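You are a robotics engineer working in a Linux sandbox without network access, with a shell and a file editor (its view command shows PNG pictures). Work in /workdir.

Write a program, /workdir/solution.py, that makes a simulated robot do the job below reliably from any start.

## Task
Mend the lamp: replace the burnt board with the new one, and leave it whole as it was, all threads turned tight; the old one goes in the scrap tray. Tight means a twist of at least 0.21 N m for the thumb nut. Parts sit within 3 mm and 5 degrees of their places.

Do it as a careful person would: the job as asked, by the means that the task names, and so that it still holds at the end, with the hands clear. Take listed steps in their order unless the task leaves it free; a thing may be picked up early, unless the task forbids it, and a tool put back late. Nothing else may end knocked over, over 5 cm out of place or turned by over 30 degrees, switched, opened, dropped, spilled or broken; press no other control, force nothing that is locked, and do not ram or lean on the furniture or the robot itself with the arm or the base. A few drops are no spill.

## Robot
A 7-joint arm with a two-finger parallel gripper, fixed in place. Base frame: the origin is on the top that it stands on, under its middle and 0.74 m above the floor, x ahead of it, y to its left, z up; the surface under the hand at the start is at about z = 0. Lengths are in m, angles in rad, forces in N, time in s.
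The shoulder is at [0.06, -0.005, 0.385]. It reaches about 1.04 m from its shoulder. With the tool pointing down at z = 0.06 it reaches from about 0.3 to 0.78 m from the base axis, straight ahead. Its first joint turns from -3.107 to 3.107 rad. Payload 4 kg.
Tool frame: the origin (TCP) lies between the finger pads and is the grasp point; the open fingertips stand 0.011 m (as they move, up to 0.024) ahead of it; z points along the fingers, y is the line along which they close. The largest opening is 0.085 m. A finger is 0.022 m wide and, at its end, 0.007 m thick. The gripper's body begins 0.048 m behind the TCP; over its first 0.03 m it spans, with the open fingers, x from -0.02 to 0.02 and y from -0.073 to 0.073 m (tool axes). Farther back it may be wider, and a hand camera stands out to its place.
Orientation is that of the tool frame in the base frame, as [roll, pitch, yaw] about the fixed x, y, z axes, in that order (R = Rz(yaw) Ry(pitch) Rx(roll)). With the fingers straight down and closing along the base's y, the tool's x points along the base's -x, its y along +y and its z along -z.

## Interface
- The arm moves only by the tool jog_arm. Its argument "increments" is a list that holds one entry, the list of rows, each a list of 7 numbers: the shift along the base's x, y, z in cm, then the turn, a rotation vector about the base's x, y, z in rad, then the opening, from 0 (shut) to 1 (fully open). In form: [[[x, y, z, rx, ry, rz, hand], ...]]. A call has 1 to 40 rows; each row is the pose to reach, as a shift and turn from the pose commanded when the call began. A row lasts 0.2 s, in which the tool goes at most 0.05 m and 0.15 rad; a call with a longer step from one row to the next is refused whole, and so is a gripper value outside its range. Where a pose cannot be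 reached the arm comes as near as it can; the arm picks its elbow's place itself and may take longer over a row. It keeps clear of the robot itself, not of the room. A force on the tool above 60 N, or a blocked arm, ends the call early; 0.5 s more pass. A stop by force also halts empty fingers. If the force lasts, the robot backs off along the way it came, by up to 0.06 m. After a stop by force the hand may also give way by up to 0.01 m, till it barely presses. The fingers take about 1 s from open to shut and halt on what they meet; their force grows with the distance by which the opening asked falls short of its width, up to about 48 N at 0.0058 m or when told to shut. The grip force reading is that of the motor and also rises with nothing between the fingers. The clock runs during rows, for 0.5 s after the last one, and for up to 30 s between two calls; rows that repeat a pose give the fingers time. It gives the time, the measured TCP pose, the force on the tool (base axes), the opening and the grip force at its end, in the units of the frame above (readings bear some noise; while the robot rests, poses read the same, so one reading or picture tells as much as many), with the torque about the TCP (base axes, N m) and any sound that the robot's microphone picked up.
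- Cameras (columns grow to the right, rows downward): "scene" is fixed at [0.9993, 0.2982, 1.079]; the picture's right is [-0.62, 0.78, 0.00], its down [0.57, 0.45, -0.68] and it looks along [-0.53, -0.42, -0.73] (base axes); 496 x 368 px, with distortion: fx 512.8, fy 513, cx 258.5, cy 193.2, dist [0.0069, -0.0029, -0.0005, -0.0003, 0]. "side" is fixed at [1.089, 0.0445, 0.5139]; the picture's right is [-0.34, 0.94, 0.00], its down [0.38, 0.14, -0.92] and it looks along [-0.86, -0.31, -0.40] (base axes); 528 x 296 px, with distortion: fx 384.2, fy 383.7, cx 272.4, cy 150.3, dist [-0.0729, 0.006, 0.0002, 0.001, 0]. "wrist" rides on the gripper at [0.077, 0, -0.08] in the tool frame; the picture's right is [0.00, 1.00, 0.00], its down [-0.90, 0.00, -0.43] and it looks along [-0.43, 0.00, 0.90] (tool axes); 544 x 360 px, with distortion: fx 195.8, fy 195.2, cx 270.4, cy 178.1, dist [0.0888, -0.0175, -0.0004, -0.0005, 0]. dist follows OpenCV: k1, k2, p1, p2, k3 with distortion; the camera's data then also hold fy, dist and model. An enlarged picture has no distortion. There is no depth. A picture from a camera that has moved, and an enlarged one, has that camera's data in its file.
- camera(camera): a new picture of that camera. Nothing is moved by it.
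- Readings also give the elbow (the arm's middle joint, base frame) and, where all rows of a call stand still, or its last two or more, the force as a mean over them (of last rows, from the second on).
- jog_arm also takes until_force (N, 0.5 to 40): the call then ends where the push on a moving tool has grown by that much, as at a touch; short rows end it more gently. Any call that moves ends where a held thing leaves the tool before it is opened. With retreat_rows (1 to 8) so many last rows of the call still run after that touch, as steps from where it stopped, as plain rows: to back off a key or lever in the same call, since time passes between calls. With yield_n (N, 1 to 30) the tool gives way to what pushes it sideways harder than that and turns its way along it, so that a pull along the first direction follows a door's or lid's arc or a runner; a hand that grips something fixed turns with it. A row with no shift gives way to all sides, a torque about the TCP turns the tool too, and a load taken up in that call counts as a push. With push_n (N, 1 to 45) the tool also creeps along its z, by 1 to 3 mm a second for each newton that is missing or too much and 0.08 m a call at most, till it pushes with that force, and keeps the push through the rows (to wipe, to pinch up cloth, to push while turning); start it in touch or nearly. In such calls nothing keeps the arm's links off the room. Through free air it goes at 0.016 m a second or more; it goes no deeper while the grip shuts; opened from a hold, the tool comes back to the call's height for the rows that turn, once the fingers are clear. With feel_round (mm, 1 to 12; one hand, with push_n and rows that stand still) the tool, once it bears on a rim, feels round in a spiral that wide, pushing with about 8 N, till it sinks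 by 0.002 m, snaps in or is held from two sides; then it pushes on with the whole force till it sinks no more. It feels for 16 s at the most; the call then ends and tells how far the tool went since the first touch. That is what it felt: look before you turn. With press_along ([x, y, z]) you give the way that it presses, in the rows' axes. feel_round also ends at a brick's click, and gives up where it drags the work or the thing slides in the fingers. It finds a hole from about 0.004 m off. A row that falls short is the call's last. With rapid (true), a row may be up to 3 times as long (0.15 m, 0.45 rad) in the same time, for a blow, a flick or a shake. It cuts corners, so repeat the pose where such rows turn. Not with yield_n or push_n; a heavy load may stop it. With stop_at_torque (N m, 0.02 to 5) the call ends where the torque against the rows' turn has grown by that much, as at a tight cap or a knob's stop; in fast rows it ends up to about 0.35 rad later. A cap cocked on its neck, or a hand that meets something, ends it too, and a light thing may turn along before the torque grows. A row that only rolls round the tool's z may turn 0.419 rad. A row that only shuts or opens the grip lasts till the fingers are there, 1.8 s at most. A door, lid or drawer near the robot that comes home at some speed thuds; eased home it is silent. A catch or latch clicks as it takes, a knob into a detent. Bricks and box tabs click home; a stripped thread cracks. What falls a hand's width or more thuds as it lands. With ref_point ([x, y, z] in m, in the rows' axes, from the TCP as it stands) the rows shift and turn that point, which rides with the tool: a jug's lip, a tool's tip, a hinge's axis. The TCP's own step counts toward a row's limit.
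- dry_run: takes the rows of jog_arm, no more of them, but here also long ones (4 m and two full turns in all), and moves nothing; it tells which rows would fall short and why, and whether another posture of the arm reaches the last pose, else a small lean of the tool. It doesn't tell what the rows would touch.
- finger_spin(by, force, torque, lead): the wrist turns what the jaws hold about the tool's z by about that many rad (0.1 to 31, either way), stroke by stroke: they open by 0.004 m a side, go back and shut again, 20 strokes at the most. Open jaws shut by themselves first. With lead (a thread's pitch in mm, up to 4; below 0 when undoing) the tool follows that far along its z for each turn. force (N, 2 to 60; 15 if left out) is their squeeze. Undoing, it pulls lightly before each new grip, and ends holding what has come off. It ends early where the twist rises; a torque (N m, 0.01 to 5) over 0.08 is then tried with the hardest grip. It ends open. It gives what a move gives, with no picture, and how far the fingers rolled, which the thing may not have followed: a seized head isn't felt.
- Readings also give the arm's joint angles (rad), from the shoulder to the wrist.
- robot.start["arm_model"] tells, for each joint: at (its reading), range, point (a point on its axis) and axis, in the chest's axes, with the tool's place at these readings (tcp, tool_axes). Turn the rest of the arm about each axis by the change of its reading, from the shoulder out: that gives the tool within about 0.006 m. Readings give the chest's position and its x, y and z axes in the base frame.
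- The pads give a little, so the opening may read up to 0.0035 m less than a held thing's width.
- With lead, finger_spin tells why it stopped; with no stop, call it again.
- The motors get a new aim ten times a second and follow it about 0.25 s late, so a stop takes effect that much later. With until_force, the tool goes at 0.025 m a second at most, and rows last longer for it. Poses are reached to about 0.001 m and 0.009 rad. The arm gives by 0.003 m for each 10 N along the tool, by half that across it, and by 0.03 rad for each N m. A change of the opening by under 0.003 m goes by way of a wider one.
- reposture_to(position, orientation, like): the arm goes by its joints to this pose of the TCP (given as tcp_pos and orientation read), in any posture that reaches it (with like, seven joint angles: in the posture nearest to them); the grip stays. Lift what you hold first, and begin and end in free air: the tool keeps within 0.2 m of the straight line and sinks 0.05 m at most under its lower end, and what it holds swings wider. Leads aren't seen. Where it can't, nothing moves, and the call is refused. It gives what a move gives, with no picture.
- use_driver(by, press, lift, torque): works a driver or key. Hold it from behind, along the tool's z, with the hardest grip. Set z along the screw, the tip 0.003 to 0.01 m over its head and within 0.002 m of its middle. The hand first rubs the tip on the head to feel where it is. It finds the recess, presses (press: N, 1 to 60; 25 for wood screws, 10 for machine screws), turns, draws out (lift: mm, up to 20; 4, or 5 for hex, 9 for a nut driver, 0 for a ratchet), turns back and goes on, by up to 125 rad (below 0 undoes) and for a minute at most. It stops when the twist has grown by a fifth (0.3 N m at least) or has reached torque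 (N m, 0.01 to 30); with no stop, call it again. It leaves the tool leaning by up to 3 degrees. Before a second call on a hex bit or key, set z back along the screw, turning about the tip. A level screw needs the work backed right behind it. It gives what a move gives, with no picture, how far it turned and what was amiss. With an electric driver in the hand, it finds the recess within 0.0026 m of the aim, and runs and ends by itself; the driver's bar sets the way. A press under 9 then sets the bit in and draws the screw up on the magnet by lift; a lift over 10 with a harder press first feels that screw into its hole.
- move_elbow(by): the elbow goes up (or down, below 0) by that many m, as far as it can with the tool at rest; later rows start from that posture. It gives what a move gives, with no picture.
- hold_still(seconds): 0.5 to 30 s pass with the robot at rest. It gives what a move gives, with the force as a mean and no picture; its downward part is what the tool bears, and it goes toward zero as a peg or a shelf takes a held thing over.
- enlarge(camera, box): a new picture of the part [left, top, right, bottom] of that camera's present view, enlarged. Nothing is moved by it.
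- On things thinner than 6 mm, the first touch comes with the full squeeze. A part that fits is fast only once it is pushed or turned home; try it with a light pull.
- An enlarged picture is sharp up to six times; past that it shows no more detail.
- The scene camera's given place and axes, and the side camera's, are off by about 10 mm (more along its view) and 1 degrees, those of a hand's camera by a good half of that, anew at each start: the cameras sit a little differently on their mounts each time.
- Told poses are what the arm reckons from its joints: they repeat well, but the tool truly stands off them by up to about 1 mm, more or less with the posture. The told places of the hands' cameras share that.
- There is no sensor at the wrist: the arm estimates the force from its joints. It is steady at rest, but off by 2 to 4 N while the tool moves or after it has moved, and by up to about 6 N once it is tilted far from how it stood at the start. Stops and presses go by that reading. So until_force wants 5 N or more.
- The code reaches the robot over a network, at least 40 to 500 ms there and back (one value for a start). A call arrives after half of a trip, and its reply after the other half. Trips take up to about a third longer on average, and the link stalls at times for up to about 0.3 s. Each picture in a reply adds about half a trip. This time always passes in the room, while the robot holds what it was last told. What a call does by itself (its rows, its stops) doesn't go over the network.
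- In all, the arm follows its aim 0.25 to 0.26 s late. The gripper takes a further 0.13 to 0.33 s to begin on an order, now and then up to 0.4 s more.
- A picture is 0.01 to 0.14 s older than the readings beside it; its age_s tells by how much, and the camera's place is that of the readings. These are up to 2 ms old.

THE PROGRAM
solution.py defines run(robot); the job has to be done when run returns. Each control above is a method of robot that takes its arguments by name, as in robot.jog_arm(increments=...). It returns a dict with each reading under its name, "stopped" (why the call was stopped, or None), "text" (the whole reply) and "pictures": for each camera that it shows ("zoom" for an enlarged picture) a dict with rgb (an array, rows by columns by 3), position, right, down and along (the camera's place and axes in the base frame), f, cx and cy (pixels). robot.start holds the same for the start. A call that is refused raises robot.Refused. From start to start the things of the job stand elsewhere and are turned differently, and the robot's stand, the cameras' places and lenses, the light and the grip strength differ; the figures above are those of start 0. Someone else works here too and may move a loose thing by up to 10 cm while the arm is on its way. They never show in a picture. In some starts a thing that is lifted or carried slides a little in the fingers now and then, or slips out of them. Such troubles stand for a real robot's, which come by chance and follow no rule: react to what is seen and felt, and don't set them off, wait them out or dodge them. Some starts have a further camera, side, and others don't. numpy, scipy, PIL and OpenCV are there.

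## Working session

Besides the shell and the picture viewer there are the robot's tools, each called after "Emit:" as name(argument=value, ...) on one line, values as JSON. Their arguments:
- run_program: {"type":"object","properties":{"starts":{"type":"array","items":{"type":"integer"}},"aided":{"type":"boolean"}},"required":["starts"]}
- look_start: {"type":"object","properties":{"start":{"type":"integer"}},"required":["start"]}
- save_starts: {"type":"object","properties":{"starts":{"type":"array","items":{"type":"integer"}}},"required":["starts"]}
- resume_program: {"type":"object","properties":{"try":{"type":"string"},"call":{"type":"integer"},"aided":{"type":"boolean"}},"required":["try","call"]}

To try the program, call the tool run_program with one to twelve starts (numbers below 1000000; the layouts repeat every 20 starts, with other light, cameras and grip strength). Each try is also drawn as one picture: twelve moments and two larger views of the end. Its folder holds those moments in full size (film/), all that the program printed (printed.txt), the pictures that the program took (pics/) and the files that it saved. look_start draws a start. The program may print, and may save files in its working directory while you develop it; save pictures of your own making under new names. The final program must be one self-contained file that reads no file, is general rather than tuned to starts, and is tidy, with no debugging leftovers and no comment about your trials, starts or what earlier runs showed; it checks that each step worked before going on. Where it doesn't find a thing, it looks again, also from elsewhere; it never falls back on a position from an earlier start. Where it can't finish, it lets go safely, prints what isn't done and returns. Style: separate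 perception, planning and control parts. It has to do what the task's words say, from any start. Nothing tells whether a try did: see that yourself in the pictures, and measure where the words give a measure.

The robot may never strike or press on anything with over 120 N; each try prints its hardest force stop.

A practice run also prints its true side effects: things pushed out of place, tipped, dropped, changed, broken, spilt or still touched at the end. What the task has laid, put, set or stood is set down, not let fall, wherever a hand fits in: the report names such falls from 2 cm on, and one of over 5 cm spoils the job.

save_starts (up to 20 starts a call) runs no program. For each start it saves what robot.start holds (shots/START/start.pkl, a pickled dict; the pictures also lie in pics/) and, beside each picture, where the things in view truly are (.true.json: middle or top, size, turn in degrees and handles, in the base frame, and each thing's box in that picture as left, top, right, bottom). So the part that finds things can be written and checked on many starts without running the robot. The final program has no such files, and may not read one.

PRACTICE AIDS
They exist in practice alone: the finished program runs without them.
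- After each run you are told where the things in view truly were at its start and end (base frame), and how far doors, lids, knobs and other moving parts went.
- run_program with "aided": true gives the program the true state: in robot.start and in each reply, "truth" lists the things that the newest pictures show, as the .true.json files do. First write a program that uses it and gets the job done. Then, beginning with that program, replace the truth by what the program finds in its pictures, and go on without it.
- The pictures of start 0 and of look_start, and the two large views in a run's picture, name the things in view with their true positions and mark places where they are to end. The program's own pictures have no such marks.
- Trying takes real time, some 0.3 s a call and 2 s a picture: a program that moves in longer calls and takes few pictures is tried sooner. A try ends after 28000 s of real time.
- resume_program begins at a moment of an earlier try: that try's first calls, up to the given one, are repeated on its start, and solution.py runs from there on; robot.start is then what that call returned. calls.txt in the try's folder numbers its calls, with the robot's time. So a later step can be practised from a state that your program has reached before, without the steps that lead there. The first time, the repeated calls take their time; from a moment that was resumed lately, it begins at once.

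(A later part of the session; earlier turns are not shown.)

View /workdir/tmp/last.png

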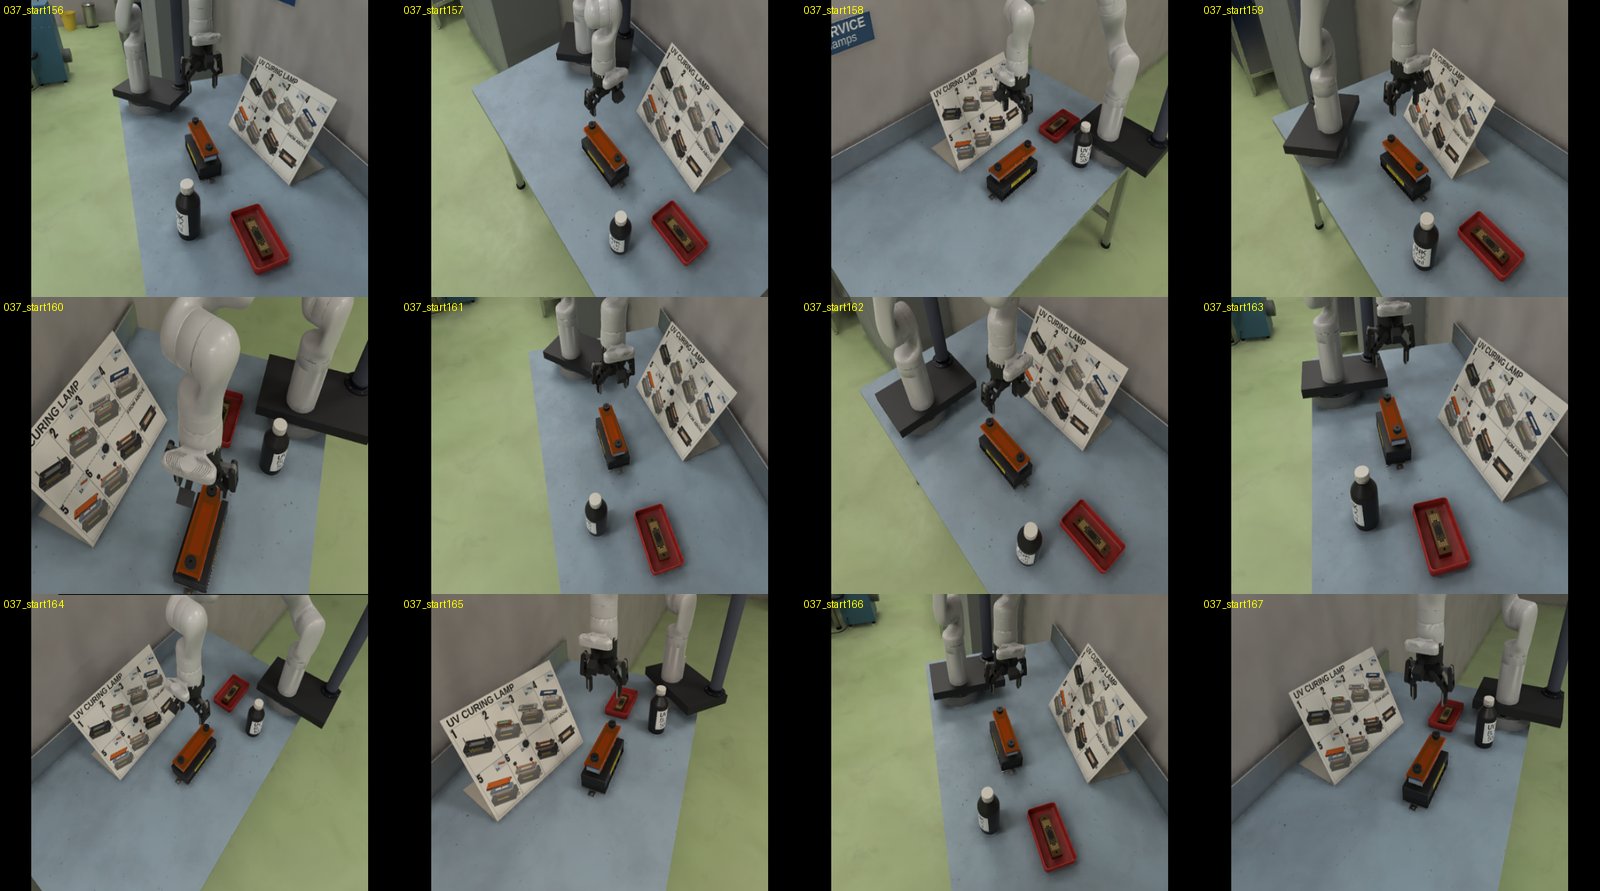

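View /workdir/tmp/boards.png

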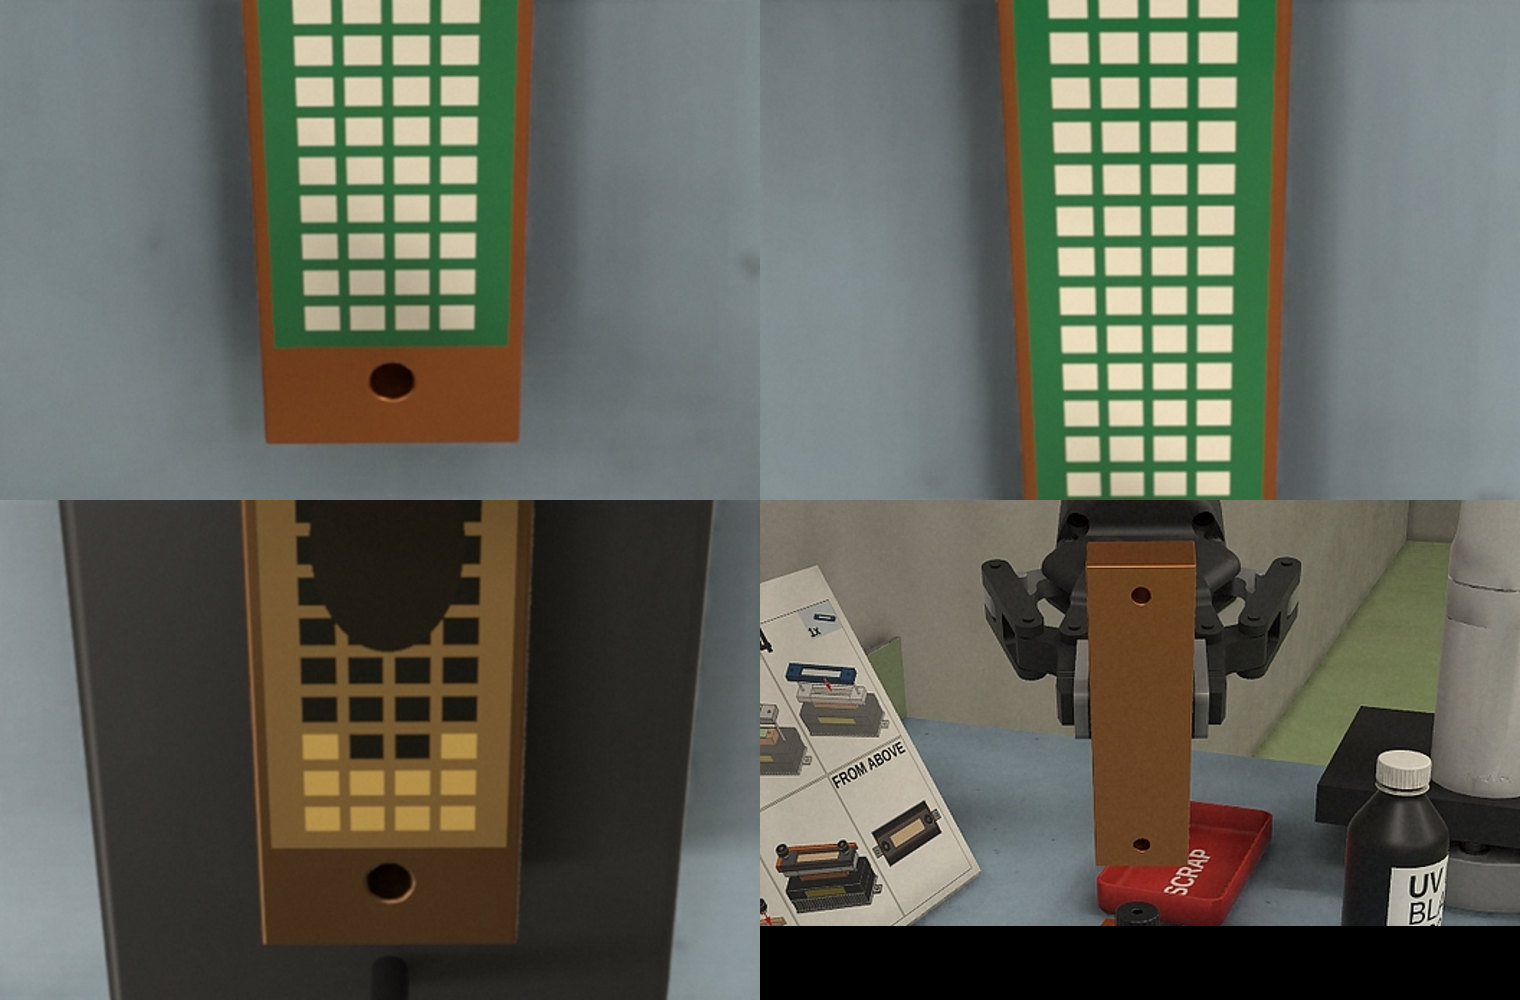

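```bash
cd /workdir && cmp solution.py runs/037_start167/solution.py && cmp solution.py runs/036_start144/solution.py && echo "same file as tried"; python3 -m py_compile solution.py && echo compiles; grep -nE "^(import|from) " solution.py; grep -niE "truth|inject|debug|pickle|open\(|imwrite|\.save|np\.load|trial|earlier run|start [0-9]" solution.py | head; grep -nE "^# [-=]|^# [A-Z]{4}|^class |^def run" solution.py | cut -c1-110; sed -n 1,22p solution.py; tail -32 solution.py; echo; grep -cE "slipped|gone from the fingers" runs/03[67]_start*/printed.txt | grep -v ":0"; grep -lE "no longer where" runs/03[67]_start*/printed.txt; grep -hoE "twist of [0-9.]+" runs/03[67]_start*/printed.txt | sort | sed -n '1p;$p'
```

```text
same file as tried
compiles
7:import collections
8:import contextlib
9:import copy
10:import functools
11:import itertools
13:import cv2
14:import numpy as np
15:from scipy import ndimage
16:from scipy.spatial.transform import Rotation
23:class Trouble(Exception):
27:class GiveUp(Exception):
31:# ======================================================================================
33:# ======================================================================================
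150:# ======================================================================================
152:# ======================================================================================
164:class Wires:
199:class Shape:
318:class Thing:
378:# ======================================================================================
380:# ======================================================================================
391:class View:
635:# ======================================================================================
637:# ======================================================================================
755:class Terrain:
821:# ======================================================================================
823:# ======================================================================================
933:class Cameras:
963:# ======================================================================================
965:# ======================================================================================
1120:class Planner:
1474:# ======================================================================================
1476:# ======================================================================================
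1478:class Arm:
1576:# ======================================================================================
1578:# ======================================================================================
1580:class Scout:
1745:# ======================================================================================
1747:# ======================================================================================
1749:class Workman(Scout):
2047:# ======================================================================================
2049:# ======================================================================================
2051:class LampJob:
2210:def run(robot):
"""Mend the UV lamp: take it apart, swap the burnt board for the new one and build it up again.

Perception fits wire models of the parts to the wrist camera's pictures, planning picks grasps,
parking places and paths, control moves the arm, and the job strings the steps together.
Lengths are in metres and angles in radians; a pose is a 4 x 4 matrix in the base frame.
"""
import collections
import contextlib
import copy
import functools
import itertools

import cv2
import numpy as np
from scipy import ndimage
from scipy.spatial.transform import Rotation

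MM = 0.001
DEG = np.pi / 180
X, Y, Z = np.eye(3)


                raise Trouble(f"the {nut.name} stands proud")
            print(f"The {nut.name} stands a twist of {twist:.2f} N m.")

        self.persist(action)

    def inspect(self):
        shield = self.covers[0]
        self.persist(functools.partial(self.man.locate, shield))
        if not shield.seated():
            raise GiveUp("the shield does not sit right")

    def withdraw(self):
        """Leaves the hand empty and clear of everything."""
        arm = self.man.arm
        if self.man.held or arm.clamped():
            self.man.recover()
        with contextlib.suppress(Trouble):
            arm.shift(Z * max(0.28 - arm.tool[2, 3], 0), 0.1)


def run(robot):
    job = LampJob(robot)
    steps = list(job.steps())
    for number, (_, action) in enumerate(steps):
        try:
            action()
        except Exception as reason:  # Whatever ends the job, the hand must be left empty and clear.
            print(f"Stopped: {reason}. Not done: {'; '.join(name for name, _ in steps[number:])}.")
            job.withdraw()
            return
    job.withdraw()
    print("The lamp is mended and the burnt board is in the scrap tray.")

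runs/036_start145/printed.txt:1
runs/036_start147/printed.txt:2
runs/036_start150/printed.txt:1
runs/036_start151/printed.txt:2
runs/036_start153/printed.txt:3
runs/037_start164/printed.txt:1
runs/036_start144/printed.txt
runs/036_start145/printed.txt
runs/036_start149/printed.txt
runs/036_start154/printed.txt
runs/037_start162/printed.txt
runs/037_start166/printed.txt
twist of 0.35
twist of 0.66
```

View /workdir/runs/025_start0/top_new_2.png

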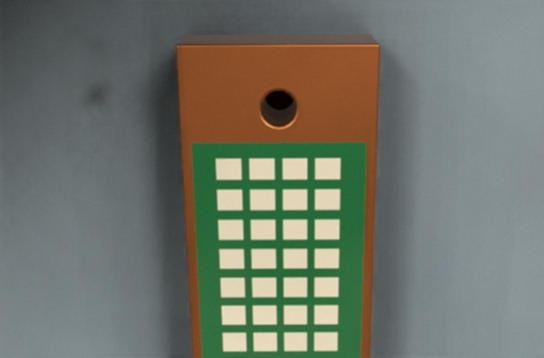

